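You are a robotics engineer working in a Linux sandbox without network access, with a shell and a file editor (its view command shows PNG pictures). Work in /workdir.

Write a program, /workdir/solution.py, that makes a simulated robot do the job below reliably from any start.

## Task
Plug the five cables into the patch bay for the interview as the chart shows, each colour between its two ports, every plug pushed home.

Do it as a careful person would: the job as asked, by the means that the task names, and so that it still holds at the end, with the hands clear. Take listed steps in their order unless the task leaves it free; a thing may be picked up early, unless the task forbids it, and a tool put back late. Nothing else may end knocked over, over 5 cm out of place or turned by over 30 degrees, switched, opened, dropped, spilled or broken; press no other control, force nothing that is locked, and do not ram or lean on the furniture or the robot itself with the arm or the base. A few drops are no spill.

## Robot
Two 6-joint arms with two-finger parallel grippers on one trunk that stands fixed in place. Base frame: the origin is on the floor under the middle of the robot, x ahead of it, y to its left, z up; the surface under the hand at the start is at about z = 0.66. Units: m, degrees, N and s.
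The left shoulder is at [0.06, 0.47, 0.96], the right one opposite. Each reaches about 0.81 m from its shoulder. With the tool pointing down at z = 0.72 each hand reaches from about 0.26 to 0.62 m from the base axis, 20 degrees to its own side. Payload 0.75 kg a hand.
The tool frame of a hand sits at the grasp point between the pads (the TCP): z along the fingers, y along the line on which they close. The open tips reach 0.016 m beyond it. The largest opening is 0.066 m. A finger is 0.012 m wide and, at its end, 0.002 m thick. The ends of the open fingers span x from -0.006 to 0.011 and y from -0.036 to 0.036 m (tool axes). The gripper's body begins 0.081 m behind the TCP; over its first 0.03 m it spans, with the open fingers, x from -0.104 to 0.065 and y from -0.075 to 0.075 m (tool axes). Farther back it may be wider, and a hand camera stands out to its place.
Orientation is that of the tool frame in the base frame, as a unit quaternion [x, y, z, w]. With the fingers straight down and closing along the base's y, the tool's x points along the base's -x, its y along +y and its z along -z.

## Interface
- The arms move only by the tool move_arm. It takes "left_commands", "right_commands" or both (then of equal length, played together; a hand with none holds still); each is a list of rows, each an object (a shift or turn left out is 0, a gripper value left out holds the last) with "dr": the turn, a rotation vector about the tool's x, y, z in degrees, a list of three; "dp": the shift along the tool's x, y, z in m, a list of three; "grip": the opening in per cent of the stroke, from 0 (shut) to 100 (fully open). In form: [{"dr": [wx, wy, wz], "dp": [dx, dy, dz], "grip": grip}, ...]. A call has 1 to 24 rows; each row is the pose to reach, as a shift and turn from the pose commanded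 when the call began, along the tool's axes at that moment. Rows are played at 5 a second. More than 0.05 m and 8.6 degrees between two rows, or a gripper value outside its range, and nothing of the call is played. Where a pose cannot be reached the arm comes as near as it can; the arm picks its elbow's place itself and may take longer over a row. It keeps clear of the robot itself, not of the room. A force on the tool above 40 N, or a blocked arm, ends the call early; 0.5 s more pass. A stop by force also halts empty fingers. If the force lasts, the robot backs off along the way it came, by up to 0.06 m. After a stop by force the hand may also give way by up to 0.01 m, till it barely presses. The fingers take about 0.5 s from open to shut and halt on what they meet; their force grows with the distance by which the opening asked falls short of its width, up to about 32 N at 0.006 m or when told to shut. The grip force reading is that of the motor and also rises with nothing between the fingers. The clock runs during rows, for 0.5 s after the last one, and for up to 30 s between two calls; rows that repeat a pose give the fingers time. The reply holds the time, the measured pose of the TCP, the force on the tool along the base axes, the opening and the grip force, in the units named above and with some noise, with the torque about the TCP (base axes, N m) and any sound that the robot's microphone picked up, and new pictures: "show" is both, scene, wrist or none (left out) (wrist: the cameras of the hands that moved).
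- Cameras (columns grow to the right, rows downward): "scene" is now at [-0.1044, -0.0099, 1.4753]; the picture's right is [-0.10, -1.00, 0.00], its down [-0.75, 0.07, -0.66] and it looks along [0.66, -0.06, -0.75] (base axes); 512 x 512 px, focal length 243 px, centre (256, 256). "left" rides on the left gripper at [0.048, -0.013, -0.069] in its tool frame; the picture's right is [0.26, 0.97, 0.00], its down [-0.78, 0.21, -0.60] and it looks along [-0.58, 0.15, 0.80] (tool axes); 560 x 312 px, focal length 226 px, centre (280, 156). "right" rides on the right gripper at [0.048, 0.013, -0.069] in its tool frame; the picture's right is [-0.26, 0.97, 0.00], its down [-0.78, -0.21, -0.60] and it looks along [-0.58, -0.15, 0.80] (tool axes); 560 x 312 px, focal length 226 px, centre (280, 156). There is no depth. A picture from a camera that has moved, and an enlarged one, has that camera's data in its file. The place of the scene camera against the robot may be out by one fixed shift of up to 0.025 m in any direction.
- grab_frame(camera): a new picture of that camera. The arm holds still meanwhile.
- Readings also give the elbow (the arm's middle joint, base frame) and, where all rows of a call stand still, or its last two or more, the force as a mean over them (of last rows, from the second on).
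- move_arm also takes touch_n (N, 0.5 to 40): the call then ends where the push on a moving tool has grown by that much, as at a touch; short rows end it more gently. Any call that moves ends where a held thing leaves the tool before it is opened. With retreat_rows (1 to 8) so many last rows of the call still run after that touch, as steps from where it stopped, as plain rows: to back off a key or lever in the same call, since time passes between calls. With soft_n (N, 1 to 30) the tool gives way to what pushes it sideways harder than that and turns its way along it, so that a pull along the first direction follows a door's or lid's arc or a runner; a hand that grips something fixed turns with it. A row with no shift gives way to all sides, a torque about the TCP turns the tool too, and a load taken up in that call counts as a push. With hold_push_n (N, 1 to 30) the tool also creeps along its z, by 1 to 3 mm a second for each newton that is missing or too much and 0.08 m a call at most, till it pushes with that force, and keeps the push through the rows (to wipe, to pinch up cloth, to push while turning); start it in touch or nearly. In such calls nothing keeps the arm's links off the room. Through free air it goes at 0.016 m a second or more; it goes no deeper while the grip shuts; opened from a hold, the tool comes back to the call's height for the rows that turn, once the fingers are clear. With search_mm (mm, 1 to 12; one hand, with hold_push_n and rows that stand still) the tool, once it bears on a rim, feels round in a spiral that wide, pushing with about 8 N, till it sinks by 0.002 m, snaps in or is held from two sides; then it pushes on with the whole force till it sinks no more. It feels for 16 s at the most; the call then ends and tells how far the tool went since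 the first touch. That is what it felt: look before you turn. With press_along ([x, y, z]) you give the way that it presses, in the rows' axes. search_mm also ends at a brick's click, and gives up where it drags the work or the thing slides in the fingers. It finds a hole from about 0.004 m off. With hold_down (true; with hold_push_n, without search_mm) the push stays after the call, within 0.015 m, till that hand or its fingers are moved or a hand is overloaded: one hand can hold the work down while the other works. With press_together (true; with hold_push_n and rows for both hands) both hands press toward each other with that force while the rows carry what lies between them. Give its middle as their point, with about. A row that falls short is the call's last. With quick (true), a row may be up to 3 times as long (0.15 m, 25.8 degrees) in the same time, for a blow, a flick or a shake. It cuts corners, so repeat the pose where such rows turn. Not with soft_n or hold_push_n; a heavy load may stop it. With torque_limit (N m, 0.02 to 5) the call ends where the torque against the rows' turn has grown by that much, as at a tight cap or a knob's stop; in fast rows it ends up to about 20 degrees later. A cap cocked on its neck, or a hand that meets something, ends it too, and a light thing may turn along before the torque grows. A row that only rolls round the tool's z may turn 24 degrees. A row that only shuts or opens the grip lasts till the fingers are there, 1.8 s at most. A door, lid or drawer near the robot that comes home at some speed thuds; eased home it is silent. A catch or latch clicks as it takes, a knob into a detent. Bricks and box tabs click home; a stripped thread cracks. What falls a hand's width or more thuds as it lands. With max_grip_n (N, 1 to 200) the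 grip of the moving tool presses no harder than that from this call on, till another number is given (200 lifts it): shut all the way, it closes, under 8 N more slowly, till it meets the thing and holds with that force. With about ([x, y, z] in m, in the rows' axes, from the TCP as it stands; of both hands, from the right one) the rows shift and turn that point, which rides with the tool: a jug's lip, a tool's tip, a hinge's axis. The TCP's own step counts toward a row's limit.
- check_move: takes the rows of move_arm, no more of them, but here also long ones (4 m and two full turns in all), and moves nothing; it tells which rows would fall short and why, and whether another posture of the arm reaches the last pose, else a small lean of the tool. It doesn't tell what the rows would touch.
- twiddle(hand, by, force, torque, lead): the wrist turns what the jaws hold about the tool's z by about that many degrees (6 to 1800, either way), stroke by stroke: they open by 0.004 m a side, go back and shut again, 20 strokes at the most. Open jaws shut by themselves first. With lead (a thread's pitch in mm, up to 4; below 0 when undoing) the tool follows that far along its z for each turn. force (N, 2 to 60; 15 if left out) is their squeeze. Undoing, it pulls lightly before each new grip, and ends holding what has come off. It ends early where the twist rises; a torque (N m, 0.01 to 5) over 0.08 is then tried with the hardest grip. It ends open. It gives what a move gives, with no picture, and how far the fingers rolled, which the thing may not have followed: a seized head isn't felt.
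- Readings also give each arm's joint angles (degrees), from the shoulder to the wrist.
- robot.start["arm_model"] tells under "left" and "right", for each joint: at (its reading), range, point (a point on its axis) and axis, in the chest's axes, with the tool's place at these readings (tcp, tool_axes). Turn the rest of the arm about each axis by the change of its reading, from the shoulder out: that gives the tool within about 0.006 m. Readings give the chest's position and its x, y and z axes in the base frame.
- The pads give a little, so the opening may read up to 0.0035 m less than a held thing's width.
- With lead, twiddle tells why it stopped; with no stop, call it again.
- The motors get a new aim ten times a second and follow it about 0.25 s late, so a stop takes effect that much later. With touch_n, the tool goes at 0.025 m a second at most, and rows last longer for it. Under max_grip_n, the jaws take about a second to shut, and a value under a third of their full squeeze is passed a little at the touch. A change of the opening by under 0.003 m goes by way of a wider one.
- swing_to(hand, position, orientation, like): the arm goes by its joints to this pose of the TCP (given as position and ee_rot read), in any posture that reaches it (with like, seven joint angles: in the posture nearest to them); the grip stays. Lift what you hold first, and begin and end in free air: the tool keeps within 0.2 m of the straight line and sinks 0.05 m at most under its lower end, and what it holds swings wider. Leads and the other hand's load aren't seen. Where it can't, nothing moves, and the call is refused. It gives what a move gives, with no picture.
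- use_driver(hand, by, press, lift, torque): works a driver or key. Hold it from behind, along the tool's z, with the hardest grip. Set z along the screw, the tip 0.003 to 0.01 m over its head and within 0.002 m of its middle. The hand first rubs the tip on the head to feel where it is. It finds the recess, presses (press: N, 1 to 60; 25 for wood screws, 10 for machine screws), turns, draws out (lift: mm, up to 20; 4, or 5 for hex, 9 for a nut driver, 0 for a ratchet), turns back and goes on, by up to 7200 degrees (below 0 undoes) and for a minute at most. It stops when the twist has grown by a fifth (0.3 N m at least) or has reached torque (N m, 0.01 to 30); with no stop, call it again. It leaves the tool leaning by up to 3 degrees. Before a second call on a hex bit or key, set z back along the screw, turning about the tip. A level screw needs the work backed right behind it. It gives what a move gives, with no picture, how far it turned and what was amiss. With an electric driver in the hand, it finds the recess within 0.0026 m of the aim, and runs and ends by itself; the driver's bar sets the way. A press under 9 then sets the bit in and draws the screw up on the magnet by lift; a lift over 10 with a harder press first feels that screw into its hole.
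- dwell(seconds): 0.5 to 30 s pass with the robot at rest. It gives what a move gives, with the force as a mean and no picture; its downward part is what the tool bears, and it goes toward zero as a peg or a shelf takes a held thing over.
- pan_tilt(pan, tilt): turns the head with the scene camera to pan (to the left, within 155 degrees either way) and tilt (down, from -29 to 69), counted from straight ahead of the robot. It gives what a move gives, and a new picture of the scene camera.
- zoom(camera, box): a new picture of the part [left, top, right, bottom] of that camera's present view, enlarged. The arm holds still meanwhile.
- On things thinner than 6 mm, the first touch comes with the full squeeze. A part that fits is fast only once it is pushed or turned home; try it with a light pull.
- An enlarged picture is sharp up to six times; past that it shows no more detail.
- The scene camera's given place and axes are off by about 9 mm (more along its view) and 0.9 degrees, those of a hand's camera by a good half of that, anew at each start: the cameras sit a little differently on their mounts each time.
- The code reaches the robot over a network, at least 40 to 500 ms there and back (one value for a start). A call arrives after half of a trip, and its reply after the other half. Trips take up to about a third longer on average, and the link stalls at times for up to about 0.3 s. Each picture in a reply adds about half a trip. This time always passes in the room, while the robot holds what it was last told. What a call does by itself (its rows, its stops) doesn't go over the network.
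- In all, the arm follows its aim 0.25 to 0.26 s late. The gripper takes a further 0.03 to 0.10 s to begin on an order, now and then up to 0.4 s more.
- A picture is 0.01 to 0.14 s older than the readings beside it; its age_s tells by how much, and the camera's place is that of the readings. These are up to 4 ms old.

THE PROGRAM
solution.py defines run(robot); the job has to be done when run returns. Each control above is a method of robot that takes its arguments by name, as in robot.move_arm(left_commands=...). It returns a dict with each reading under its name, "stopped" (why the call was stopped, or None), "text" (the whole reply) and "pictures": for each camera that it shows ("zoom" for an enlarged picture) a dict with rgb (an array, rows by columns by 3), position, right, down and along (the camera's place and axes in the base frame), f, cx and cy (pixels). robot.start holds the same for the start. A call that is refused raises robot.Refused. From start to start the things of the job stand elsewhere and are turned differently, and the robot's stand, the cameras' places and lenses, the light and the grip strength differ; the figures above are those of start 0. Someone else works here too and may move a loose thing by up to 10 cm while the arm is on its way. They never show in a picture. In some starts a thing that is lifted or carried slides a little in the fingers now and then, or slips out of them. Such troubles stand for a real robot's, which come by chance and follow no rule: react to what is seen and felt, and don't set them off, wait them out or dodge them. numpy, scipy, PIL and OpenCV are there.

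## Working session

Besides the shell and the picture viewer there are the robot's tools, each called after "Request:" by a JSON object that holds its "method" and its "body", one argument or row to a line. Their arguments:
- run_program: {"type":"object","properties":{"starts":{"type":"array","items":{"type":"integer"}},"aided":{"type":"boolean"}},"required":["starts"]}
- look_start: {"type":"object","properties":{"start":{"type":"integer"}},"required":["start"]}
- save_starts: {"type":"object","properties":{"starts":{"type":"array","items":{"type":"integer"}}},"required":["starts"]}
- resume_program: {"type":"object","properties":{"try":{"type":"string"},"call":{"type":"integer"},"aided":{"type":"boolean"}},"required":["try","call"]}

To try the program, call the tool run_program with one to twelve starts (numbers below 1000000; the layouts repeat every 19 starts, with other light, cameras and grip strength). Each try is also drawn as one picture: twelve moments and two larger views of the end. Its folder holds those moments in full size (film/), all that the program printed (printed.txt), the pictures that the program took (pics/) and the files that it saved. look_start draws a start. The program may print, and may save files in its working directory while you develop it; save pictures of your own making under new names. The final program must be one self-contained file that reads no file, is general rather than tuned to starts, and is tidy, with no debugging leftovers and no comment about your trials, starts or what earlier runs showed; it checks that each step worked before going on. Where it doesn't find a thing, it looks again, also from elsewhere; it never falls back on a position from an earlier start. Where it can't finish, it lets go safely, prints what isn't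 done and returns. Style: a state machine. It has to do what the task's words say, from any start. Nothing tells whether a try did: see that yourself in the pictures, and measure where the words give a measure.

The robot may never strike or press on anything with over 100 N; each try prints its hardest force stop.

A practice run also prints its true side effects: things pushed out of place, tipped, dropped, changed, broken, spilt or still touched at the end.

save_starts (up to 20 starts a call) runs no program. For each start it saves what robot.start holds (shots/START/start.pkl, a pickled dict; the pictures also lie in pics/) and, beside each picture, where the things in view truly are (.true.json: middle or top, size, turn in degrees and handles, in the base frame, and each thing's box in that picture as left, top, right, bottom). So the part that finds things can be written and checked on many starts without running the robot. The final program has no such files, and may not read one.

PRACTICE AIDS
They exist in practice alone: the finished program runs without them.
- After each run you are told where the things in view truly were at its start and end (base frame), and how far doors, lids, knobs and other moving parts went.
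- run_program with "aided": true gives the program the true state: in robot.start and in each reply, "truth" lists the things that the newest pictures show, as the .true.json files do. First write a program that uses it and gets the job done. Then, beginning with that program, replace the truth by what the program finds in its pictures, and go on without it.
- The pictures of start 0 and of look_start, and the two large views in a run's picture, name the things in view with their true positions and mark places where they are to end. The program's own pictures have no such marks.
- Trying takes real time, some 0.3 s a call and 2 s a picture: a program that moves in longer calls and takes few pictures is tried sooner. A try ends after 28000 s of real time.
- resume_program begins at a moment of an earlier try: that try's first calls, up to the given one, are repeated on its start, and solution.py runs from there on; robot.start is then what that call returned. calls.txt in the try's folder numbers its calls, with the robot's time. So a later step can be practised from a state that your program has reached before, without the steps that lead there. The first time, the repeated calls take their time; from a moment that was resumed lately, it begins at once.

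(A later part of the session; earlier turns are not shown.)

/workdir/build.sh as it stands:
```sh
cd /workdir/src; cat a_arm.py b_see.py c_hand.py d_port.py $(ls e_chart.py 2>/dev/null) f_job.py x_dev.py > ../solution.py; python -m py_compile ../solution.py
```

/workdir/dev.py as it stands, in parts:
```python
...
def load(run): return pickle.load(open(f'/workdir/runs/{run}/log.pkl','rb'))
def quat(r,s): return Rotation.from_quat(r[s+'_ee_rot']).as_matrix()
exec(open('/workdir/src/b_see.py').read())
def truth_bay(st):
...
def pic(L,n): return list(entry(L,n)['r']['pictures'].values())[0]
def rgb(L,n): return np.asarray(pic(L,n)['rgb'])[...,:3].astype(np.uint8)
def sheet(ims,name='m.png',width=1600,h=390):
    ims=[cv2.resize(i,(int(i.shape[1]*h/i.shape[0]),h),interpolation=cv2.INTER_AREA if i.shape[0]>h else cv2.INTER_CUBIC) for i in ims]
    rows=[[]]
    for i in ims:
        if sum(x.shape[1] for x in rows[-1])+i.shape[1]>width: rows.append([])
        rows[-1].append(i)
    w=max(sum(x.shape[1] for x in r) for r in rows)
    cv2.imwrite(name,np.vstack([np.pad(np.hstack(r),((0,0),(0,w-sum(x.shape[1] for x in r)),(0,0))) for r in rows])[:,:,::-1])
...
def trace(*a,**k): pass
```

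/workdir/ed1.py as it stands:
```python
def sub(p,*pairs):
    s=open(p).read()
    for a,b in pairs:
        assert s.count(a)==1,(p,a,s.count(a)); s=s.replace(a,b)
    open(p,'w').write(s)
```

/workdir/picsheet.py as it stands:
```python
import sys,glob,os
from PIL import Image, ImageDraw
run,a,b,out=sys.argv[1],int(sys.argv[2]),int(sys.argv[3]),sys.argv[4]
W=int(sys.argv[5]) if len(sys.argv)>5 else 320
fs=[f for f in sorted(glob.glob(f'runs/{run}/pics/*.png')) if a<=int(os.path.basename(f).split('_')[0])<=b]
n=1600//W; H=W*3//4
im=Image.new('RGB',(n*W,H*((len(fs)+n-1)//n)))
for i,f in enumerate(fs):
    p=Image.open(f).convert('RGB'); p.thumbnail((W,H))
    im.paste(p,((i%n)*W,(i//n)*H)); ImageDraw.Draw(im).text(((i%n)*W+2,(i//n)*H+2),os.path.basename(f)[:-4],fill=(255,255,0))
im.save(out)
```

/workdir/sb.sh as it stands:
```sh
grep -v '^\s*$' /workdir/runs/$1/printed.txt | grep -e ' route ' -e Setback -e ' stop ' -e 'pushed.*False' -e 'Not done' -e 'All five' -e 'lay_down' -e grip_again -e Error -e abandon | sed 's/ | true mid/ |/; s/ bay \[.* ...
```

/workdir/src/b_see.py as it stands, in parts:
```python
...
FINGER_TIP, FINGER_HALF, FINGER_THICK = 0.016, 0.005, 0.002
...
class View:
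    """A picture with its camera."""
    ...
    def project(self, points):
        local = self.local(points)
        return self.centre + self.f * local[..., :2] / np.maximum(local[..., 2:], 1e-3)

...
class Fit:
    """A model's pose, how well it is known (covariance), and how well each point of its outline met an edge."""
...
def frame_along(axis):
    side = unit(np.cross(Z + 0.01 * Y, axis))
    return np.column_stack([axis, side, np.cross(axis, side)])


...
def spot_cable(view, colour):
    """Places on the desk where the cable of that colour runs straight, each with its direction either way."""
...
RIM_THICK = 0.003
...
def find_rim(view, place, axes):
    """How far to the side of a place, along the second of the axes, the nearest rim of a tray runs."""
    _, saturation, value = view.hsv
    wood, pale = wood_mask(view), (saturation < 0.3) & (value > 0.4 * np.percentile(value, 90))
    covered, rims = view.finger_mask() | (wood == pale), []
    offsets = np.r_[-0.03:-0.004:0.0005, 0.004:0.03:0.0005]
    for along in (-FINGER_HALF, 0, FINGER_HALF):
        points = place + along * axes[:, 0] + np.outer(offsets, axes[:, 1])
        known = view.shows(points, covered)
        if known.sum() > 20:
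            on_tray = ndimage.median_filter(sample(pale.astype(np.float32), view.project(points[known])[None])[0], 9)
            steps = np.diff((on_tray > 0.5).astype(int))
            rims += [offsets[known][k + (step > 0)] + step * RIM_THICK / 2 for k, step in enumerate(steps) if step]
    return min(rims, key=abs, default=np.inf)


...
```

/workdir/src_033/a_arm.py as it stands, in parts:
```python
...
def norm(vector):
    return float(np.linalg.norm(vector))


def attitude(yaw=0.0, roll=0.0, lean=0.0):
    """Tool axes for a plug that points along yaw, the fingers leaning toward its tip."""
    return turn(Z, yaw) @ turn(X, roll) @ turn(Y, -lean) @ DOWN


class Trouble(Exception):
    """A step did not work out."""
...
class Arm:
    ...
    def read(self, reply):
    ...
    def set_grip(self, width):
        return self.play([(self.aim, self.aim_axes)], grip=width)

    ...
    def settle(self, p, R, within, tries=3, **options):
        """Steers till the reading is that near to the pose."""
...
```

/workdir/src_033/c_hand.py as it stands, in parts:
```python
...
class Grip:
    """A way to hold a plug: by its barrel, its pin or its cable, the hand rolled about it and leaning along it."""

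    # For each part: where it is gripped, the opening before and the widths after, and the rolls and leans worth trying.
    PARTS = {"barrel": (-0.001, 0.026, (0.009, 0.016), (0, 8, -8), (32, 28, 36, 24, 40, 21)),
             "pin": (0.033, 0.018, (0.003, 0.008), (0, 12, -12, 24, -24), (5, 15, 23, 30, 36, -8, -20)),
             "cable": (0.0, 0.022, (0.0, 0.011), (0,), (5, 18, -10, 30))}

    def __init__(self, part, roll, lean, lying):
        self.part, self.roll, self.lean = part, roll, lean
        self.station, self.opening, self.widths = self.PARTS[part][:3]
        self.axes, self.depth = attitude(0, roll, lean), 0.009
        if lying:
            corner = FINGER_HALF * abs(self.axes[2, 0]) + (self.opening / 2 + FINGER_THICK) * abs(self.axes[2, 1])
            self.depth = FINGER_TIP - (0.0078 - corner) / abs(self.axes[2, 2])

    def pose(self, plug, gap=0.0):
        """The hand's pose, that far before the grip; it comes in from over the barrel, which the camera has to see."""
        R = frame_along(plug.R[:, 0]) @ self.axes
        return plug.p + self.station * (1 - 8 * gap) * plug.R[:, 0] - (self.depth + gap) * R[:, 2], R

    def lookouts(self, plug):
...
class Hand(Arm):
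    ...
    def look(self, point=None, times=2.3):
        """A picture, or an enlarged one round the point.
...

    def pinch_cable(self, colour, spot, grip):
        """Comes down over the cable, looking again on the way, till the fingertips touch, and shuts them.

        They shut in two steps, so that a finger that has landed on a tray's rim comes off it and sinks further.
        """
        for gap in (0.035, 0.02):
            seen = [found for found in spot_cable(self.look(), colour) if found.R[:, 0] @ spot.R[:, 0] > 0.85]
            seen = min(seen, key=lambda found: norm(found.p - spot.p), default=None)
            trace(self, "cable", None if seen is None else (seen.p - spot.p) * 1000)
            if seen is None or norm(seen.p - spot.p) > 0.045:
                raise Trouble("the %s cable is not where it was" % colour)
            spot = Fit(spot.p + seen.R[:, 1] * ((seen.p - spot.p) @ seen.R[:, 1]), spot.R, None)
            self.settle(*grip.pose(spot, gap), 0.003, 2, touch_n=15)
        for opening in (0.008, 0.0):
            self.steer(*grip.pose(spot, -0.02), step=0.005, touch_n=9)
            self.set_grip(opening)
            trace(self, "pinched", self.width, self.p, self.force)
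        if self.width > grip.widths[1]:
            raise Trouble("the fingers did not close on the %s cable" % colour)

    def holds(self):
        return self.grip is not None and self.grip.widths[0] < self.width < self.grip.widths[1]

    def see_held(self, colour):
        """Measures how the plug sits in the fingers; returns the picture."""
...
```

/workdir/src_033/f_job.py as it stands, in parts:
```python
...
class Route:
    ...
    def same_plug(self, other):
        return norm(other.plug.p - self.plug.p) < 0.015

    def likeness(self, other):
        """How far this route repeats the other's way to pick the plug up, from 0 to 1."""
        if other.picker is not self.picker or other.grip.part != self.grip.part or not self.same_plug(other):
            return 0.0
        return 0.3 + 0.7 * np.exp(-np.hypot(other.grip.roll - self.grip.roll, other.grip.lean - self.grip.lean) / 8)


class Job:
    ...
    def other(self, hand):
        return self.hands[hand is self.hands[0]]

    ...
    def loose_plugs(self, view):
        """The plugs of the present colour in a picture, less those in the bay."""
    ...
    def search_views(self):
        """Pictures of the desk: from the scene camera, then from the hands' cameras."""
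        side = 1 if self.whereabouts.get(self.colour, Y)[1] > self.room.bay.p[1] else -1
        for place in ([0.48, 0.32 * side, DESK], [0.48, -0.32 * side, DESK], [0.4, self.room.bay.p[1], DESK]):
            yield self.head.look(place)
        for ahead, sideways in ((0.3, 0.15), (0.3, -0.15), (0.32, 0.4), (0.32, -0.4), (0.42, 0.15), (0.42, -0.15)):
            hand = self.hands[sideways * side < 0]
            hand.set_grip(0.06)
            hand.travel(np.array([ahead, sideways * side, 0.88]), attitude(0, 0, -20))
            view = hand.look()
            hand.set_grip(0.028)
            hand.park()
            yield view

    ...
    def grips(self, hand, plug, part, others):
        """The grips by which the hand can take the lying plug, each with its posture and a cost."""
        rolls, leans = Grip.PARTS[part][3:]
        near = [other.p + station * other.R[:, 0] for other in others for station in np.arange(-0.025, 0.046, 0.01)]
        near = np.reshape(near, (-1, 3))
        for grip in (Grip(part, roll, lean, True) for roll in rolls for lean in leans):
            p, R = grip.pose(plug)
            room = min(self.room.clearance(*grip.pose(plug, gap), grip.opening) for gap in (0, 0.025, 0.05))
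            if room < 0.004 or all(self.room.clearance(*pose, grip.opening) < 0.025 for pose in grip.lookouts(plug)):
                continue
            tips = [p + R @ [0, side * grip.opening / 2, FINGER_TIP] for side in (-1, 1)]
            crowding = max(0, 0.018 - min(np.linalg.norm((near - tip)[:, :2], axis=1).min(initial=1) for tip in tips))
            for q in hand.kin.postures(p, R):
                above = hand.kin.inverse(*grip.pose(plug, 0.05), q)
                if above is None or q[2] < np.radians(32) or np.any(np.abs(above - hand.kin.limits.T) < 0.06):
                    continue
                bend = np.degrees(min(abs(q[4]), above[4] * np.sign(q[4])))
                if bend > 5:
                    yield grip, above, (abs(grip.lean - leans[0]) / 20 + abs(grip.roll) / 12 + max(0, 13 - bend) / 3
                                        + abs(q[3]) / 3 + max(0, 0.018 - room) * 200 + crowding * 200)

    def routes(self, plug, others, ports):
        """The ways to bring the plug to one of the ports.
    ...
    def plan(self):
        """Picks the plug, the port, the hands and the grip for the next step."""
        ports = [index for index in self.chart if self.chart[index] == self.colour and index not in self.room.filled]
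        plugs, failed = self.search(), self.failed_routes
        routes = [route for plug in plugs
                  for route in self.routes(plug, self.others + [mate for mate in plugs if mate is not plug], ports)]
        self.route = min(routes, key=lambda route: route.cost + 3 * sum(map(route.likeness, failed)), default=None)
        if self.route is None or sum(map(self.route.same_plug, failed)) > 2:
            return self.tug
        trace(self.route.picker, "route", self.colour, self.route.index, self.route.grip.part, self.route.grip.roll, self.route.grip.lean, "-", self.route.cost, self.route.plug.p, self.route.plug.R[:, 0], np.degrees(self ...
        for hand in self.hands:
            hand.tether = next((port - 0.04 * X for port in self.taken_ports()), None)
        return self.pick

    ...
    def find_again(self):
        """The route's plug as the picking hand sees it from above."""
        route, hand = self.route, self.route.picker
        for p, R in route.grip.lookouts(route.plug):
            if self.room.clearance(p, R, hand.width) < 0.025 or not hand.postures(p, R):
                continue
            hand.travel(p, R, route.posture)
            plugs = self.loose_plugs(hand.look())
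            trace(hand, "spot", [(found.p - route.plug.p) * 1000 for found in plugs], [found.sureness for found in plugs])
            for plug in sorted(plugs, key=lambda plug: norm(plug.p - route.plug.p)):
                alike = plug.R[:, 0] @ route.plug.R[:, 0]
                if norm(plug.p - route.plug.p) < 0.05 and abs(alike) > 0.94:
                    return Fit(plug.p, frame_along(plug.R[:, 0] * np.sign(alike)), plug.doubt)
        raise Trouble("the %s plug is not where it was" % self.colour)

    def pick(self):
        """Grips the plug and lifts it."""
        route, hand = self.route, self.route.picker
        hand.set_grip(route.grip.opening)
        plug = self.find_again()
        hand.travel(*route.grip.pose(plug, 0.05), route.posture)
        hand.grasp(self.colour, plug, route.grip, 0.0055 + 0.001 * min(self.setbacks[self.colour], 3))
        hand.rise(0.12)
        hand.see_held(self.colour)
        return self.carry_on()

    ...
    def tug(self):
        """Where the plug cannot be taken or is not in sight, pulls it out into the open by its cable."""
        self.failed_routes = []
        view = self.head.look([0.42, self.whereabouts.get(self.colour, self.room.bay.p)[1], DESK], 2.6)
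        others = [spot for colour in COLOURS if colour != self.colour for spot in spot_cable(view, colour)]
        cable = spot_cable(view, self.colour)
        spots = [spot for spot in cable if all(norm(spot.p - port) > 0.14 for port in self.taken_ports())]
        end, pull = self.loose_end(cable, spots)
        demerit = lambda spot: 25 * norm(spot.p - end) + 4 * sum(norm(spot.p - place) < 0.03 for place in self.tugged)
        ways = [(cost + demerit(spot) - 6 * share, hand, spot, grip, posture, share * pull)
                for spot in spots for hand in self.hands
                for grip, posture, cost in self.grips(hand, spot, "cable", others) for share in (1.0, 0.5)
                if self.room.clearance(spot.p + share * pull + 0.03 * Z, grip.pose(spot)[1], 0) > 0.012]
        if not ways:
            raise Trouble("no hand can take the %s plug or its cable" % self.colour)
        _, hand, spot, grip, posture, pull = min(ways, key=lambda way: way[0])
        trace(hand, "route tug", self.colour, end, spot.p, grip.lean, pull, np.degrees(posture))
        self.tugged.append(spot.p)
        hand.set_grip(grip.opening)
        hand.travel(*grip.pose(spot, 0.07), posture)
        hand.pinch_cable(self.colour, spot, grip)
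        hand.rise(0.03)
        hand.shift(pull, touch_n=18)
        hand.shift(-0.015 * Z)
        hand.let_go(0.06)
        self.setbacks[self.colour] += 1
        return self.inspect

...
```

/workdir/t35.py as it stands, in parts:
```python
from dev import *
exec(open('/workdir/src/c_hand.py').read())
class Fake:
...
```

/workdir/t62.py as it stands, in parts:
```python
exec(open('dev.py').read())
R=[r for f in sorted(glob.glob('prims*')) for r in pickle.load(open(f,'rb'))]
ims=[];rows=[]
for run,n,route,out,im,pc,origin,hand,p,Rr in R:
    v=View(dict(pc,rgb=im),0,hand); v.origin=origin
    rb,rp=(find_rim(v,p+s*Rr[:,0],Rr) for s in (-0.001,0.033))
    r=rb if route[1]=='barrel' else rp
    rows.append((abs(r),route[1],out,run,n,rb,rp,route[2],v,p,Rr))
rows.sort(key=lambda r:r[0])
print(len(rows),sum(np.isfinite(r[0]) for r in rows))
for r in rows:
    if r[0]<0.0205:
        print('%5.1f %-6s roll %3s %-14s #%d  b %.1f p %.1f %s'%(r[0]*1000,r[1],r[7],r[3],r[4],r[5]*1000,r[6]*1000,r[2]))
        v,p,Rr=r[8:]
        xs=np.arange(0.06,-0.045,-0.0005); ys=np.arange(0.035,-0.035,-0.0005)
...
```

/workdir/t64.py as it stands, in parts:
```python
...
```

```bash
cd /workdir; sed -i '/matplotlib.use/d; /^f,a=/d' t64.py; cat >> t64.py <<'E'
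h,xe,ye=np.histogram2d(V,S,bins=[np.arange(0,270,20),np.arange(0,0.66,0.04)])
print('    ',' '.join('%5.2f'%x for x in ye[:-1]))
for i in range(len(h)): print('%4d'%xe[i],' '.join('%5d'%x for x in h[i]))
print(np.percentile(odd[0],[0,10,50,90,100]),np.percentile(odd[1],[0,10,50,90,100]))
E
python t64.py
```

```text
      0.00  0.04  0.08  0.12  0.16  0.20  0.24  0.28  0.32  0.36  0.40  0.44  0.48  0.52  0.56  0.60
   0     0     0     0     0     0     0     0     0     0     0     0     0     0     0     0     0
  20     0     0     0     0     0     0     0     0     0     0     0     2     4     0     0     0
  40     2     4     4     3     1     5     4     8    17     8    16    98   147    26     4     1
  60    21    13    37    23    17    18    18    27    64   117    82    62   262    19     0     0
  80   117   108   109    90    68    43    47    54   141   194   186    30   110    33     0     0
 100   451   412   376   171   125    76    49    26   213   120   299    59   109    48     0     0
 120  1288  1014   836   329   193   154    60    46    45    38    39    17    20     5     0     0
 140  2893  2451  1515   624   218   148    71    20    12     1     0     3     0     0     0     0
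 160  6432  5407  2598  1112   173   113    34     8     2    13     0     0     0     0     0     0
 180 12394  9033  3586  1612    59   107    16     0     0     1     0     0     0     0     0     0
 200 16116 12651  3406  1173    18   145     0     0     0     0     0     0     0     0     0     0
 220 12298  9263  1282   546     2   377     0     0     0     0     0     0     0     0     0     0
 240  6369  2639    85   131    93   273     0     0     0     0     0     0     0     0     0     0
[0.1455 0.3273 0.3416 0.3621 0.3855] [ 71.0508  90.9146 105.3061 114.9295 123.8128]
```

```bash
cd /workdir; python - <<'E'
from ed1 import sub
sub('src/b_see.py',('(saturation < 0.3) & (value > 0.4 * np','(saturation < 0.25) & (value > 0.4 * np'))
sub('src/c_hand.py',
('''    # For each part: where it is gripped, the opening before and the widths after, and the rolls and leans worth trying.
    PARTS = {"barrel": (-0.001, 0.026, (0.009, 0.016), (0, 8, -8), (32, 28, 36, 24, 40, 21)),
             "pin": (0.033, 0.018, (0.003, 0.008), (0, 12, -12, 24, -24), (5, 15, 23, 30, 36, -8, -20)),
             "cable": (0.0, 0.022, (0.0, 0.011), (0,), (5, 18, -10, 30))}
''','''    # For each part: where it is gripped, its radius, the opening before, the widths after, and rolls and leans to try.
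    PARTS = {"barrel": (-0.001, 0.007, 0.026, (0.009, 0.015), (0, 8, -8), (32, 28, 36, 24, 40, 21)),
             "pin": (0.033, 0.003, 0.018, (0.003, 0.007), (0, 12, -12, 24, -24), (5, 15, 23, 30, 36, -8, -20)),
             "cable": (0.0, 0.002, 0.022, (0.0, 0.0052), (0,), (5, 18, -10, 30))}
'''),
('''        self.station, self.opening, self.widths = self.PARTS[part][:3]
        self.axes, self.depth = attitude(0, roll, lean), 0.009
''','''        self.station, self.radius, self.opening, self.widths = self.PARTS[part][:4]
        self.axes, self.depth = attitude(0, roll, lean), 0.009
        self.aside, self.hemmed = 0.0, False
'''),
('''        R = frame_along(plug.R[:, 0]) @ self.axes
        return plug.p + self.station * (1 - 8 * gap) * plug.R[:, 0] - (self.depth + gap) * R[:, 2], R
''','''        frame = frame_along(plug.R[:, 0])
        R = frame @ self.axes
        return plug.p + frame @ [self.station * (1 - 8 * gap), self.aside, 0] - (self.depth + gap) * R[:, 2], R

    def shun_rim(self, view, plug):
        """Moves the grip aside so that a fingertip comes down between the part and a tray's rim, not beyond it."""
        rim = find_rim(view, plug.p + self.station * plug.R[:, 0], plug.R)
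        room = abs(rim) - RIM_THICK / 2 - self.radius
        self.hemmed = room < FINGER_THICK + 0.0015
        trace(None, "rim", self.part, rim * 1000)
        if self.hemmed:
            raise Trouble("a tray's rim leaves no room for a finger beside the %s" % self.part)
        self.aside = -np.sign(rim) * max(0, self.opening / 2 - self.radius - (room - FINGER_THICK) / 2)
'''),
('''    def pinch_cable(self, colour, spot, grip):
        """Comes down over the cable, looking again on the way, till the fingertips touch, and shuts them.

        They shut in two steps, so that a finger that has landed on a tray's rim comes off it and sinks further.
        """
        for gap in (0.035, 0.02):
            seen = [found for found in spot_cable(self.look(), colour) if found.R[:, 0] @ spot.R[:, 0] > 0.85]
            seen = min(seen, key=lambda found: norm(found.p - spot.p), default=None)
            trace(self, "cable", None if seen is None else (seen.p - spot.p) * 1000)
            if seen is None or norm(seen.p - spot.p) > 0.045:
                raise Trouble("the %s cable is not where it was" % colour)
            spot = Fit(spot.p + seen.R[:, 1] * ((seen.p - spot.p) @ seen.R[:, 1]), spot.R, None)
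            self.settle(*grip.pose(spot, gap), 0.003, 2, touch_n=15)
''','''    def sight_cable(self, colour, spot):
        """The spot moved sideways onto the cable as it is seen between the open fingers, and the picture."""
        view = self.look()
        seen = [found for found in spot_cable(view, colour) if found.R[:, 0] @ spot.R[:, 0] > 0.85]
        seen = min(seen, key=lambda found: norm(found.p - spot.p), default=None)
        trace(self, "cable", None if seen is None else (seen.p - spot.p) * 1000)
        if seen is None or norm(seen.p - spot.p) > 0.045:
            raise Trouble("the %s cable is not where it was" % colour)
        return Fit(spot.p + seen.R[:, 1] * ((seen.p - spot.p) @ seen.R[:, 1]), spot.R, None), view

    def pinch_cable(self, colour, spot, grip):
        """Comes down over the cable, looking again on the way, till the fingertips touch, and shuts them.

        They shut in two steps, so that a finger that has landed on something comes off it and sinks further.
        """
        self.set_grip(0.05)
        spot, view = self.sight_cable(colour, spot)
        self.set_grip(grip.opening)
        grip.shun_rim(view, spot)
        self.settle(*grip.pose(spot, 0.035), 0.003, 2, touch_n=15)
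        spot, _ = self.sight_cable(colour, spot)
        self.settle(*grip.pose(spot, 0.02), 0.002, 2, touch_n=15)
'''),
('''self.grip.widths[0] < self.width < self.grip.widths[1]

    def see_held''','''self.grip.widths[0] < self.width < self.grip.widths[1] + 0.001

    def see_held'''))
sub('src/f_job.py',
('''    def likeness(self, other):''','''    def barred_by(self, other):
        """Whether the other route has shown that this part of the plug lies too near a rim."""
        return other.grip.hemmed and other.grip.part == self.grip.part and self.same_plug(other)

    def likeness(self, other):'''),
('Grip.PARTS[part][3:]','Grip.PARTS[part][4:]'),
('''                  for route in self.routes(plug, self.others + [mate for mate in plugs if mate is not plug], ports)]
''','''                  for route in self.routes(plug, self.others + [mate for mate in plugs if mate is not plug], ports)
                  if not any(map(route.barred_by, failed))]
'''),
('''        """The route's plug as the picking hand sees it from above."""''','''        """The route's plug as the picking hand sees it from above, and the picture."""'''),
('''            plugs = self.loose_plugs(hand.look())
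''','''            view = hand.look()
            plugs = self.loose_plugs(view)
'''),
('np.sign(alike)), plug.doubt)\n','np.sign(alike)), plug.doubt), view\n'),
('''        plug = self.find_again()
''','''        plug, view = self.find_again()
        route.grip.shun_rim(view, plug)
'''),
('''        demerit = lambda spot: 25 * norm(spot.p - end) + 4 * sum(norm(spot.p - place) < 0.03 for place in self.tugged)
        ways = [(cost + demerit(spot) - 6 * share, hand, spot, grip, posture, share * pull)
                for spot in spots for hand in self.hands
''','''        demerits = [25 * norm(spot.p - end) + 4 * sum(norm(spot.p - place) < 0.03 for place in self.tugged)
                    + 4 * (abs(find_rim(view, spot.p, spot.R)) < 0.012) for spot in spots]
        ways = [(cost + demerit - 6 * share, hand, spot, grip, posture, share * pull)
                for spot, demerit in zip(spots, demerits) for hand in self.hands
'''))
E
grep -n "PARTS\[" src/*.py; grep -n "def frame_along" -A8 src/a_arm.py
cat > t65.py <<'E'
exec(open('dev.py').read())
import json
from PIL import Image
ims=[]
def show(v,col,c):
    im=cv2.resize(v.rgb.astype(np.uint8),None,fx=3,fy=3,interpolation=cv2.INTER_CUBIC)
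    for s in spot_cable(v,col)[::2]:
        r=abs(find_rim(v,s.p,s.R)); u=((v.project(s.p)+0.5)*3).astype(int)
        cv2.circle(im,tuple(int(x) for x in u),3,(255,0,0) if r<0.012 else (0,255,255),-1)
        if np.isfinite(r): cv2.putText(im,'%.0f'%(r*1000),(int(u[0])+8,int(u[1])+4),0,0.45,(0,0,255))
    u=((v.project(np.array(c))+0.5)*3).astype(int); ims.append(im[max(0,u[1]-230):u[1]+230,max(0,u[0]-200):u[0]+200])
for n in (626,709):
    pc=json.load(open(f'runs/033_start228/pics/{n}_zoom.json')); im=np.array(Image.open(f'runs/033_start228/pics/{n}_zoom.png').convert('RGB'))
    show(View(dict(pc,rgb=im)),'green',[0.44,-0.41,0.668])
for run,n in (('028_start132',125),('031_start139',70)):
    L=load(run); show(View(pic(L,n)),'yellow',[0.44,0.18,0.668])
sheet(ims,h=460,width=1700)
E
python t65.py; python t62.py | head -4 ; python t65.py
```

```text
src/c_hand.py:19:        self.station, self.radius, self.opening, self.widths = self.PARTS[part][:4]
src/f_job.py:218:        rolls, leans = Grip.PARTS[part][4:]
414 68
  9.0 barrel roll   0 033_start228   #690  b 9.0 p 10.5 228
  9.5 barrel roll   0 033_start228   #587  b 9.5 p 12.5 228
 10.0 barrel roll   0 033_start228   #607  b 10.0 p 13.5 228
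```

View /workdir/m.png

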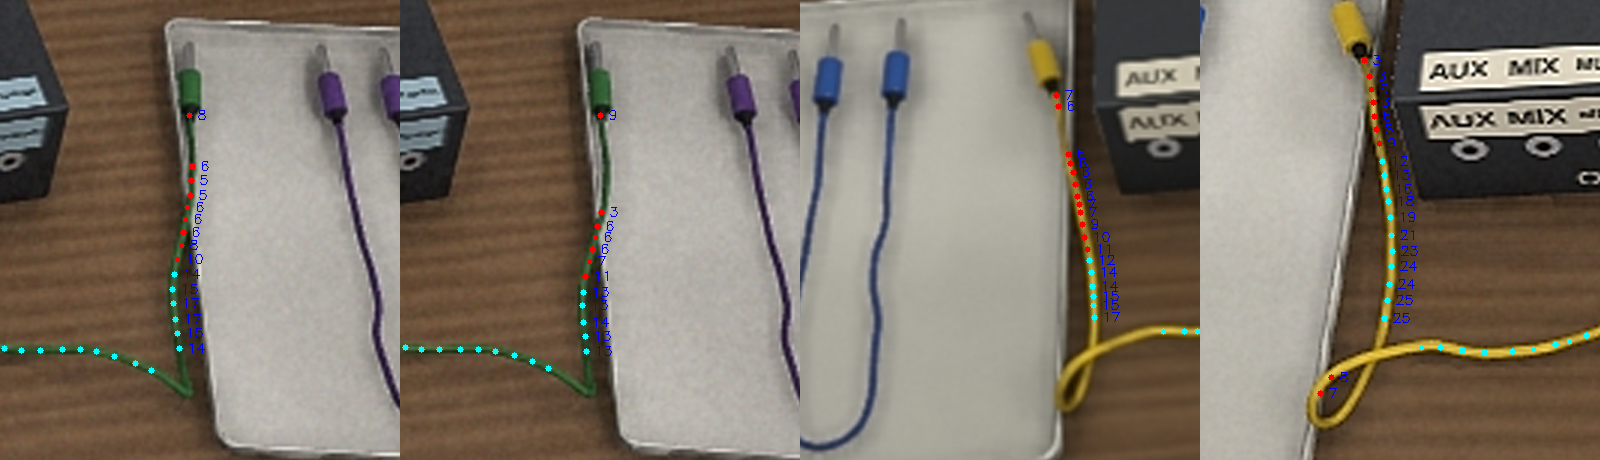

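```bash
cd /workdir; sh build.sh
```

```text
(no output)
```

Request:
{"method": "run_program", "body": {
  "starts": [228,134,132,139,123,229]
}}

```text
start 228: the program ran to its end; ended at 1082 s after 666 calls; force stops 0; side effects: none; picture: runs/034_start228/film.png
truly, at the start (base frame, m): red patch cable middle [0.359, 0.361, 0.667]; red jack plug middle [0.502, 0.4, 0.671], turned -83.0 degrees; red jack plug middle [0.507, 0.36, 0.671], turned -83.0 degrees; blue patch cable middle [0.369, 0.283, 0.667]; blue jack plug middle [0.512, 0.322, 0.671], turned -83.0 degrees; blue jack plug middle [0.517, 0.283, 0.671], turned -83.0 degrees; yellow patch cable middle [0.379, 0.206, 0.667]; yellow jack plug middle [0.522, 0.245, 0.671], turned -83.0 degrees; yellow jack plug middle [0.527, 0.205, 0.671], turned -83.0 degrees; green patch cable middle [0.411, -0.474, 0.667]; green jack plug middle [0.557, -0.5, 0.671], turned -92.0 degrees; purple patch cable middle [0.408, -0.552, 0.667]; purple jack plug middle [0.555, -0.538, 0.671], turned -92.0 degrees; purple jack plug middle [0.554, -0.578, 0.671], turned -92.0 degrees; wide cable tray middle [0.405, 0.288, 0.666], turned -83.0 degrees; patch bay middle [0.565, -0.11, 0.704], turned -90.0 degrees
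truly, at the end (base frame, m): red patch cable middle [0.35, -0.129, 0.692]; red jack plug middle [0.48, -0.092, 0.705], turned 99.0 degrees; red jack plug middle [0.48, -0.164, 0.705], turned 90.0 degrees; blue patch cable middle [0.353, -0.12, 0.684]; blue jack plug middle [0.48, -0.056, 0.705], turned 98.0 degrees; blue jack plug middle [0.48, -0.128, 0.705], turned 90.0 degrees; yellow patch cable middle [0.384, -0.129, 0.68]; yellow jack plug middle [0.48, -0.02, 0.705], turned -155.0 degrees; yellow jack plug middle [0.48, -0.236, 0.705], turned -99.0 degrees; green patch cable middle [0.404, -0.136, 0.698]; green jack plug middle [0.48, 0.016, 0.705], turned 91.0 degrees; green jack plug middle [0.48, -0.2, 0.705], turned -91.0 degrees; purple patch cable middle [0.409, -0.139, 0.702]; purple jack plug middle [0.48, 0.052, 0.705], turned 92.0 degrees; purple jack plug middle [0.48, -0.272, 0.705], turned -91.0 degrees; narrow cable tray middle [0.447, -0.514, 0.666], turned -92.0 degrees

start 134: the program ran to its end; ended at 823 s after 643 calls; force stops 0; side effects: none; picture: runs/034_start134/film.png
truly, at the start (base frame, m): red patch cable middle [0.411, 0.369, 0.667]; red jack plug middle [0.557, 0.391, 0.671], turned -89.0 degrees; blue patch cable middle [0.411, 0.292, 0.667]; blue jack plug middle [0.558, 0.313, 0.671], turned -89.0 degrees; blue jack plug middle [0.558, 0.273, 0.671], turned -89.0 degrees; yellow patch cable middle [0.412, 0.214, 0.667]; yellow jack plug middle [0.559, 0.235, 0.671], turned -89.0 degrees; yellow jack plug middle [0.559, 0.195, 0.671], turned -89.0 degrees; green patch cable middle [0.425, -0.454, 0.667]; purple patch cable middle [0.416, -0.531, 0.667]; wide cable tray middle [0.448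, 0.292, 0.666], turned -89.0 degrees; patch bay middle [0.565, -0.11, 0.704], turned -90.0 degrees
truly, at the end (base frame, m): red patch cable middle [0.35, -0.09, 0.683]; red jack plug middle [0.479, -0.091, 0.705], turned 97.0 degrees; red jack plug middle [0.479, -0.163, 0.705], turned -72.0 degrees; blue patch cable middle [0.343, -0.095, 0.68]; blue jack plug middle [0.479, -0.055, 0.705], turned 100.0 degrees; blue jack plug middle [0.479, -0.127, 0.705], turned -111.0 degrees; yellow patch cable middle [0.377, -0.131, 0.68]; yellow jack plug middle [0.479, -0.019, 0.705], turned -90.0 degrees; yellow jack plug middle [0.479, -0.235, 0.705], turned -93.0 degrees; green patch cable middle [0.362, -0.092, 0.692]; green jack plug middle [0.479, 0.017, 0.705], turned 91.0 degrees; green jack plug middle [0.479, -0.199, 0.705], turned -90.0 degrees; purple patch cable middle [0.412, -0.14, 0.706]; purple jack plug middle [0.479, 0.053, 0.705], turned 90.0 degrees; purple jack plug middle [0.479, -0.271, 0.705], turned -91.0 degrees; narrow cable tray middle [0.457, -0.497, 0.666], turned -96.0 degrees

start 132: the program ran to its end; ended at 893 s after 725 calls; force stops 0; side effects: none; picture: runs/034_start132/film.png
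truly, at the start (base frame, m): red patch cable middle [0.407, 0.354, 0.667]; red jack plug middle [0.553, 0.371, 0.671], turned -91.0 degrees; red jack plug middle [0.553, 0.331, 0.671], turned -91.0 degrees; blue patch cable middle [0.405, 0.276, 0.667]; blue jack plug middle [0.552, 0.293, 0.671], turned -91.0 degrees; blue jack plug middle [0.551, 0.253, 0.671], turned -91.0 degrees; yellow patch cable middle [0.403, 0.199, 0.667]; yellow jack plug middle [0.55, 0.215, 0.671], turned -91.0 degrees; yellow jack plug middle [0.549, 0.175, 0.671], turned -91.0 degrees; green patch cable middle [0.342, -0.454, 0.667]; green jack plug middle [0.485, -0.416, 0.671], turned -83.0 degrees; green jack plug middle [0.49, -0.456, 0.671], turned -83.0 degrees; purple patch cable middle [0.352, -0.531, 0.667]; purple jack plug middle [0.494, -0.493, 0.671], turned -83.0 degrees; purple jack plug middle [0.499, -0.533, 0.671], turned -83.0 degrees; patch bay middle [0.515, -0.11, 0.704], turned -90.0 degrees
truly, at the end (base frame, m): red patch cable middle [0.307, -0.093, 0.684]; red jack plug middle [0.445, -0.076, 0.705], turned -95.0 degrees; red jack plug middle [0.439, -0.148, 0.705], turned -111.0 degrees; blue patch cable middle [0.311, -0.08, 0.68]; blue jack plug middle [0.449, -0.04, 0.705], turned -95.0 degrees; blue jack plug middle [0.442, -0.112, 0.705], turned -95.0 degrees; yellow patch cable middle [0.342, -0.103, 0.681]; yellow jack plug middle [0.452, -0.005, 0.705], turned -95.0 degrees; yellow jack plug middle [0.432, -0.219, 0.705], turned -101.0 degrees; green patch cable middle [0.343, -0.068, 0.693]; green jack plug middle [0.455, 0.031, 0.705], turned -90.0 degrees; green jack plug middle [0.435, -0.183, 0.705], turned -96.0 degrees; purple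 patch cable middle [0.367, -0.088, 0.703]; purple jack plug middle [0.459, 0.067, 0.705], turned -155.0 degrees; purple jack plug middle [0.429, -0.255, 0.705], turned -96.0 degrees; narrow cable tray middle [0.383, -0.488, 0.666], turned -83.0 degrees

start 139: the program ran to its end; ended at 867 s after 650 calls; force stops 0; side effects: none; picture: runs/034_start139/film.png
truly, at the start (base frame, m): red patch cable middle [0.412, 0.405, 0.667]; red jack plug middle [0.559, 0.42, 0.671], turned -92.0 degrees; red jack plug middle [0.558, 0.38, 0.671], turned -92.0 degrees; blue patch cable middle [0.41, 0.327, 0.667]; blue jack plug middle [0.557, 0.342, 0.671], turned -92.0 degrees; blue jack plug middle [0.555, 0.302, 0.671], turned -92.0 degrees; yellow patch cable middle [0.407, 0.249, 0.667]; yellow jack plug middle [0.554, 0.264, 0.671], turned -92.0 degrees; yellow jack plug middle [0.553, 0.224, 0.671], turned -92.0 degrees; green patch cable middle [0.406, -0.438, 0.667]; green jack plug middle [0.55, -0.405, 0.671], turned -85.0 degrees; green jack plug middle [0.554, -0.445, 0.671], turned -85.0 degrees; purple patch cable middle [0.413, -0.516, 0.667]; purple jack plug middle [0.557, -0.482, 0.671], turned -85.0 degrees; purple jack plug middle [0.561, -0.522, 0.671], turned -85.0 degrees; patch bay middle [0.515, -0.06, 0.704], turned -90.0 degrees
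truly, at the end (base frame, m): red patch cable middle [0.297, -0.054, 0.686]; red jack plug middle [0.433, -0.041, 0.705], turned -90.0 degrees; red jack plug middle [0.432, -0.113, 0.705], turned -91.0 degrees; blue patch cable middle [0.297, -0.057, 0.683]; blue jack plug middle [0.433, -0.005, 0.705], turned -90.0 degrees; blue jack plug middle [0.433, -0.077, 0.705], turned 25.0 degrees; yellow patch cable middle [0.329, -0.078, 0.683]; yellow jack plug middle [0.433, 0.031, 0.705], turned -90.0 degrees; yellow jack plug middle [0.432, -0.185, 0.705], turned -96.0 degrees; green patch cable middle [0.361, -0.089, 0.697]; green jack plug middle [0.434, 0.067, 0.705], turned -91.0 degrees; green jack plug middle [0.432, -0.149, 0.705], turned -91.0 degrees; purple patch cable middle [0.351, -0.057, 0.698]; purple jack plug middle [0.434, 0.103, 0.705], turned -90.0 degrees; purple jack plug middle [0.432, -0.221, 0.705], turned -91.0 degrees; narrow cable tray middle [0.447, -0.472, 0.666], turned -84.0 degrees

start 123: the program ran to its end; ended at 931 s after 703 calls; force stops 0; side effects: none; picture: runs/034_start123/film.png
truly, at the start (base frame, m): red patch cable middle [0.315, 0.397, 0.667]; red jack plug middle [0.46, 0.425, 0.671], turned -87.0 degrees; red jack plug middle [0.463, 0.385, 0.671], turned -87.0 degrees; blue patch cable middle [0.32, 0.319, 0.667]; blue jack plug middle [0.465, 0.347, 0.671], turned -87.0 degrees; blue jack plug middle [0.467, 0.307, 0.671], turned -87.0 degrees; yellow patch cable middle [0.324, 0.242, 0.667]; yellow jack plug middle [0.469, 0.269, 0.671], turned -87.0 degrees; yellow jack plug middle [0.471, 0.229, 0.671], turned -87.0 degrees; green patch cable middle [0.336, -0.393, 0.667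]; green jack plug middle [0.482, -0.37, 0.671], turned -89.0 degrees; green jack plug middle [0.483, -0.41, 0.671], turned -89.0 degrees; purple patch cable middle [0.338, -0.471, 0.667]; purple jack plug middle [0.483, -0.448, 0.671], turned -89.0 degrees; purple jack plug middle [0.484, -0.488, 0.671], turned -89.0 degrees; patch bay middle [0.515, -0.06, 0.704], turned -90.0 degrees
truly, at the end (base frame, m): red patch cable middle [0.311, -0.059, 0.69]; red jack plug middle [0.451, -0.035, 0.705], turned 93.0 degrees; red jack plug middle [0.449, -0.107, 0.705], turned -114.0 degrees; blue patch cable middle [0.316, -0.04, 0.679]; blue jack plug middle [0.452, 0.001, 0.705], turned -91.0 degrees; blue jack plug middle [0.45, -0.071, 0.705], turned -92.0 degrees; yellow patch cable middle [0.351, -0.07, 0.681]; yellow jack plug middle [0.453, 0.037, 0.705], turned -91.0 degrees; yellow jack plug middle [0.447, -0.179, 0.705], turned -97.0 degrees; green patch cable middle [0.344, -0.03, 0.689]; green jack plug middle [0.454, 0.073, 0.705], turned 56.0 degrees; green jack plug middle [0.448, -0.143, 0.705], turned -92.0 degrees; purple patch cable middle [0.373, -0.046, 0.697]; purple jack plug middle [0.455, 0.109, 0.705], turned -105.0 degrees; purple jack plug middle [0.446, -0.215, 0.705], turned -92.0 degrees; narrow cable tray middle [0.374, -0.431, 0.666], turned -89.0 degrees

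start 229: the program ran to its end; ended at 877 s after 658 calls; force stops 0; side effects: none; picture: runs/034_start229/film.png
truly, at the start (base frame, m): red patch cable middle [0.411, 0.369, 0.667]; red jack plug middle [0.557, 0.351, 0.671], turned -89.0 degrees; blue patch cable middle [0.411, 0.292, 0.667]; blue jack plug middle [0.558, 0.313, 0.671], turned -89.0 degrees; blue jack plug middle [0.558, 0.273, 0.671], turned -89.0 degrees; yellow patch cable middle [0.412, 0.214, 0.667]; yellow jack plug middle [0.559, 0.235, 0.671], turned -89.0 degrees; yellow jack plug middle [0.559, 0.195, 0.671], turned -89.0 degrees; green patch cable middle [0.425, -0.454, 0.667]; green jack plug middle [0.568, -0.49, 0.671], turned -96.0 degrees; purple patch cable middle [0.416, -0.531, 0.667]; purple jack plug middle [0.564, -0.527, 0.671], turned -96.0 degrees; purple jack plug middle [0.559, -0.567, 0.671], turned -96.0 degrees; patch bay middle [0.565, -0.11, 0.704], turned -90.0 degrees; wide cable tray middle [0.448, 0.292, 0.666], turned -89.0 degrees; narrow cable tray middle [0.456, -0.497, 0.666], turned -96.0 degrees
truly, at the end (base frame, m): red patch cable middle [0.343, -0.105, 0.685]; red jack plug middle [0.48, -0.091, 0.705], turned 101.0 degrees; red jack plug middle [0.48, -0.163, 0.705], turned 40.0 degrees; blue patch cable middle [0.345, -0.099, 0.681]; blue jack plug middle [0.48, -0.055, 0.705], turned 104.0 degrees; blue jack plug middle [0.48, -0.127, 0.705], turned -95.0 degrees; yellow patch cable middle [0.382, -0.127, 0.679]; yellow jack plug middle [0.48, -0.02, 0.705], turned -90.0 degrees; yellow jack plug middle [0.48, -0.235, 0.705], turned -92.0 degrees; green patch cable middle [0.366, -0.095, 0.695]; green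 jack plug middle [0.48, 0.016, 0.705], turned 91.0 degrees; green jack plug middle [0.48, -0.199, 0.705], turned -91.0 degrees; purple patch cable middle [0.414, -0.142, 0.706]; purple jack plug middle [0.48, 0.052, 0.705], turned -90.0 degrees; purple jack plug middle [0.48, -0.271, 0.705], turned -91.0 degrees; narrow cable tray middle [0.457, -0.497, 0.666], turned -96.0 degrees
```

```bash
cd /workdir; cp final_031.py solution.py; for r in runs/034_*; do echo == $r; grep -e Setback -e ' rim ' -e ' pinched' -e ' stop ' -e 'route tug' -e 'pushed.*False' -e 'Not done' $r/printed.txt | awk '!($4=="rim" && ($6=="inf" || $6>22 || $6<-22))' | cut -c1-140; done; sh sb.sh 034_start228
```

```text
== runs/034_start123
273 #201 - rim pin -22
428 #325 r pushed -0.1184 False
890 #666 l pushed 38.37 False
== runs/034_start132
Setback in pick: the yellow plug is not where it was
Setback in pick: the yellow plug is not where it was
Setback in pick: the yellow plug is not where it was
149 #122 l route tug yellow [0.545 0.167 0.667] [0.397 0.142 0.668] 5 [-0.110 0.040 0.000] [46.3 42.6 93.3 -5.6 40.9 58.3]
158 #127 - rim cable 13
163 #131 l stop stopped in row 7 (left hand): the force on the tool changed by as much as was asked; the commanded pose now li
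164 #132 l pinched 0.0072 [0.397 0.134 0.677] [0.600 -0.500 0.500]
165 #133 l stop stopped in row 3 (left hand): the force on the tool changed by as much as was asked; the commanded pose now li
166 #134 l pinched 0.0025 [0.399 0.134 0.677] [-0.5 1.1 7.6]
387 #319 r pushed 1.24 False
439 #360 l stop stopped in row 1 (left hand): the force on the tool changed by as much as was asked; the commanded pose now li
== runs/034_start134
589 #464 - rim barrel 12
== runs/034_start139
88 #71 l route tug yellow [0.549 0.204 0.668] [0.396 0.178 0.668] 5 [-0.110 0.040 0.000] [42.9 39.0 101.1 -5.7 36.3 53.3]
98 #76 - rim cable 13.5
104 #80 l stop stopped in row 7 (left hand): the force on the tool changed by as much as was asked; the commanded pose now li
105 #81 l pinched 0.0078 [0.397 0.176 0.676] [0.8 -1.7 -0.9]
106 #82 l stop stopped in row 3 (left hand): the force on the tool changed by as much as was asked; the commanded pose now li
107 #83 l pinched 0.0026 [0.397 0.177 0.676] [-1.7 -0.3 9.1]
216 #165 l stop out of reach
220 #170 l stop out of reach
Setback in pick: something is in the fingers' way to the blue plug
408 #305 l stop stopped in row 1 (left hand): the force on the tool changed by as much as was asked; the commanded pose now li
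== runs/034_start228
815 #508 - rim barrel 20.5
923 #569 r stop stopped in row 2 (right hand): the force on the tool changed by as much as was asked; the commanded pose now l
== runs/034_start229
Setback in survey: the left camera does not show its fingertips
Setback in survey: the left camera does not show its fingertips
663 #504 - rim barrel 12
22 #21 l yellow 3 pin 0 5 - [0.511 0.240 [0.988 0.152 -3.0 48.1
144 #92 l yellow 9 pin 0 -8 - [0.489 0.190 [0.643 0.766 9.7 57.3
252 #162 l blue 4 pin 0 5 - [0.502 0.318 [0.989 0.148 -1.8 42.6
373 #237 l blue 6 pin 0 5 - [0.511 0.237 [0.643 0.766 -4.2 51.7
486 #309 l red 5 pin 0 5 - [0.491 0.394 [0.987 0.157 -1.0 38.2
604 #381 l red 7 pin 0 5 - [0.469 0.259 [0.517 0.854 -2.8 44.3
722 #454 r green 8 barrel 0 21 - [0.555 -0.505 [0.998 -0.046 -0.3 17.7
805 #505 r green 2 barrel 8 32 - [0.548 -0.457 [0.836 -0.548 85.5 -15.8
900 #558 r purple 10 barrel 0 36 - [0.551 -0.583 [0.999 -0.039 -40.2 -12.4
923 #569 r stop the force on the tool changed by as much as was asked; the commanded pose now l
982 #608 r purple 1 barrel 0 32 - [0.577 -0.525 [0.660 -0.751 -58.8 30.7
All five cables are plugged in as the chart shows.
```

```bash
cd /workdir; grep -h ' mount ' runs/034_start229/printed.txt; cat runs/02[4-8]*/printed.txt runs/03[014]*/printed.txt | grep ' mount ' | awk '{printf "%.1f\n",$NF}' | sort | uniq -c | tr '\n' ' '; grep -n "def fit_fingertips" -B26 -A26 src/b_see.py; python picsheet.py 034_start229 1 20 m1.png 533
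```

```text
3 #3 l mount [-8.5 -2.5 -3.1] 0.2277
6 #5 l mount [-8.1 -1.8 -3.0] 0.2591
8 #7 l mount [-8.3 -2.0 -3.0] 0.2546
17 #15 l mount [-8.4 -2.2 -3.1] 0.2229
20 #17 l mount [-9.7 -6.3 -1.8] 0.3
22 #19 l mount [-8.4 -2.2 -3.1] 0.2558
25 #22 l mount [-8.4 -2.0 -3.1] 0.2183
27 #24 l mount [-14.6 -5.6 9.4] 0.7762
30 #27 r mount [3.8 -0.6 -5.6] 0.8365
      3 0.2       4 0.3       5 0.7      49 0.8      50 0.9 134-        pixels = view.project(points)
135-        along = unit(view.project(points + 1e-4 * tangents) - pixels + 1e-12)
136-        normals = along[:, ::-1] * [1, -1]
137-        normals *= np.where(np.sum(normals * (view.project(points + 1e-4 * outward) - pixels), 1) < 0, -1, 1)[:, None]
138-        offsets, steepness = find_edges(image, pixels, normals, reach)
139-        local = view.local(points)
140-        local[:, 2] = np.maximum(local[:, 2], 0.02)
141-        strong = view.holds(pixels, 2) * np.clip(2 * steepness / contrast - 1, 0, 1)
142-        slope = np.c_[normals, -np.sum(normals * local[:, :2], 1) / local[:, 2]] * view.f / local[:, 2:]
143-        slope = slope @ view.axes.T
144-        J = np.c_[slope, np.cross(points - p, slope)]
145-        drift = np.r_[p - prior.p, rotvec(R @ prior.R.T)]
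146-        step = np.zeros(6)
147-        for width in (reach, 0.6 * reach, 0.4 * reach):
148-            met = strong * np.clip(1 - ((offsets - J @ step) / max(width, 1.5)) ** 2, 0, 1) ** 2
149-            scaled = J * (met / (0.5 * reach) ** 2)[:, None]
150-            information = scaled.T @ J + known
151-            step = np.linalg.solve(information, scaled.T @ offsets - known @ drift)
152-        p, R = p + step[:3], rotmat(step[3:]) @ R
153-    return Fit(p, R, np.linalg.inv(information), met)
154-
155-
156-def rigid(points, tangents, outward):
157-    return lambda p, R: (points @ R.T + p, tangents @ R.T, outward @ R.T)
158-
159-
160:def fit_fingertips(view):
161-    """How far the camera sits from where the view has it (tool axes), and how well the fingertips fit."""
162-    p, R, width = view.hand
163-    parts = []
164-    for side in (-1, 1):
165-        corner = np.array([FINGER_HALF, side * width / 2, FINGER_TIP])
166-        outer = unit(np.array([FINGER_FLARE, side * FINGER_WEDGE, -1]))
167-        inner = unit(np.array([-FINGER_FLARE, side * FINGER_SLOPE, -1]))
168-        for start, way, length, bright in ((corner, -X, 2 * FINGER_HALF, Z - 0.3 * side * Y),
169-                                           (corner + side * FINGER_THICK * Y, outer, 0.02, X),
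170-                                           (corner - 2 * FINGER_HALF * X, inner, 0.02, -side * Y)):
171-            parts += [(start + way * k, way, -bright) for k in np.arange(0.001, length - 0.0005, 0.001)]
172-    outline = rigid(*(np.array(column) for column in zip(*parts)))
173-    image = np.log(view.rgb.max(2) + 20)
174-    prior, reaches = Fit.guess(p, R, 0.007, 0.01), (20, 12, 8, 5, 3, 2, 1.5)
175-    fits = [fit_edges(view, image, outline, prior, reaches, 0.15, start) for start in prior.scatter(8)]
176-    best = max(fits, key=lambda fit: fit.met.mean())
177-    return R.T @ (p - best.p), best.met.mean()
178-
179-
180-# ---------------------------------------------------------------- the patch bay
181-
182-# The bay's frame lies amid the row of ports, x into the bay, z up.
183-PORT_COUNT, PORT_PITCH, PORT_HEIGHT = 12, 0.036, 0.045
184-RING_RADIUS, HOLE_RADIUS = 0.00875, 0.00375
185-BAY_WIDTH, BAY_DEPTH, BAY_TOP = 0.46, 0.16, 0.043
186-STRIP_END, STRIP_GAP, STRIP_LOW, STRIP_HIGH = 0.2163, 0.001, 0.0102, 0.038
```

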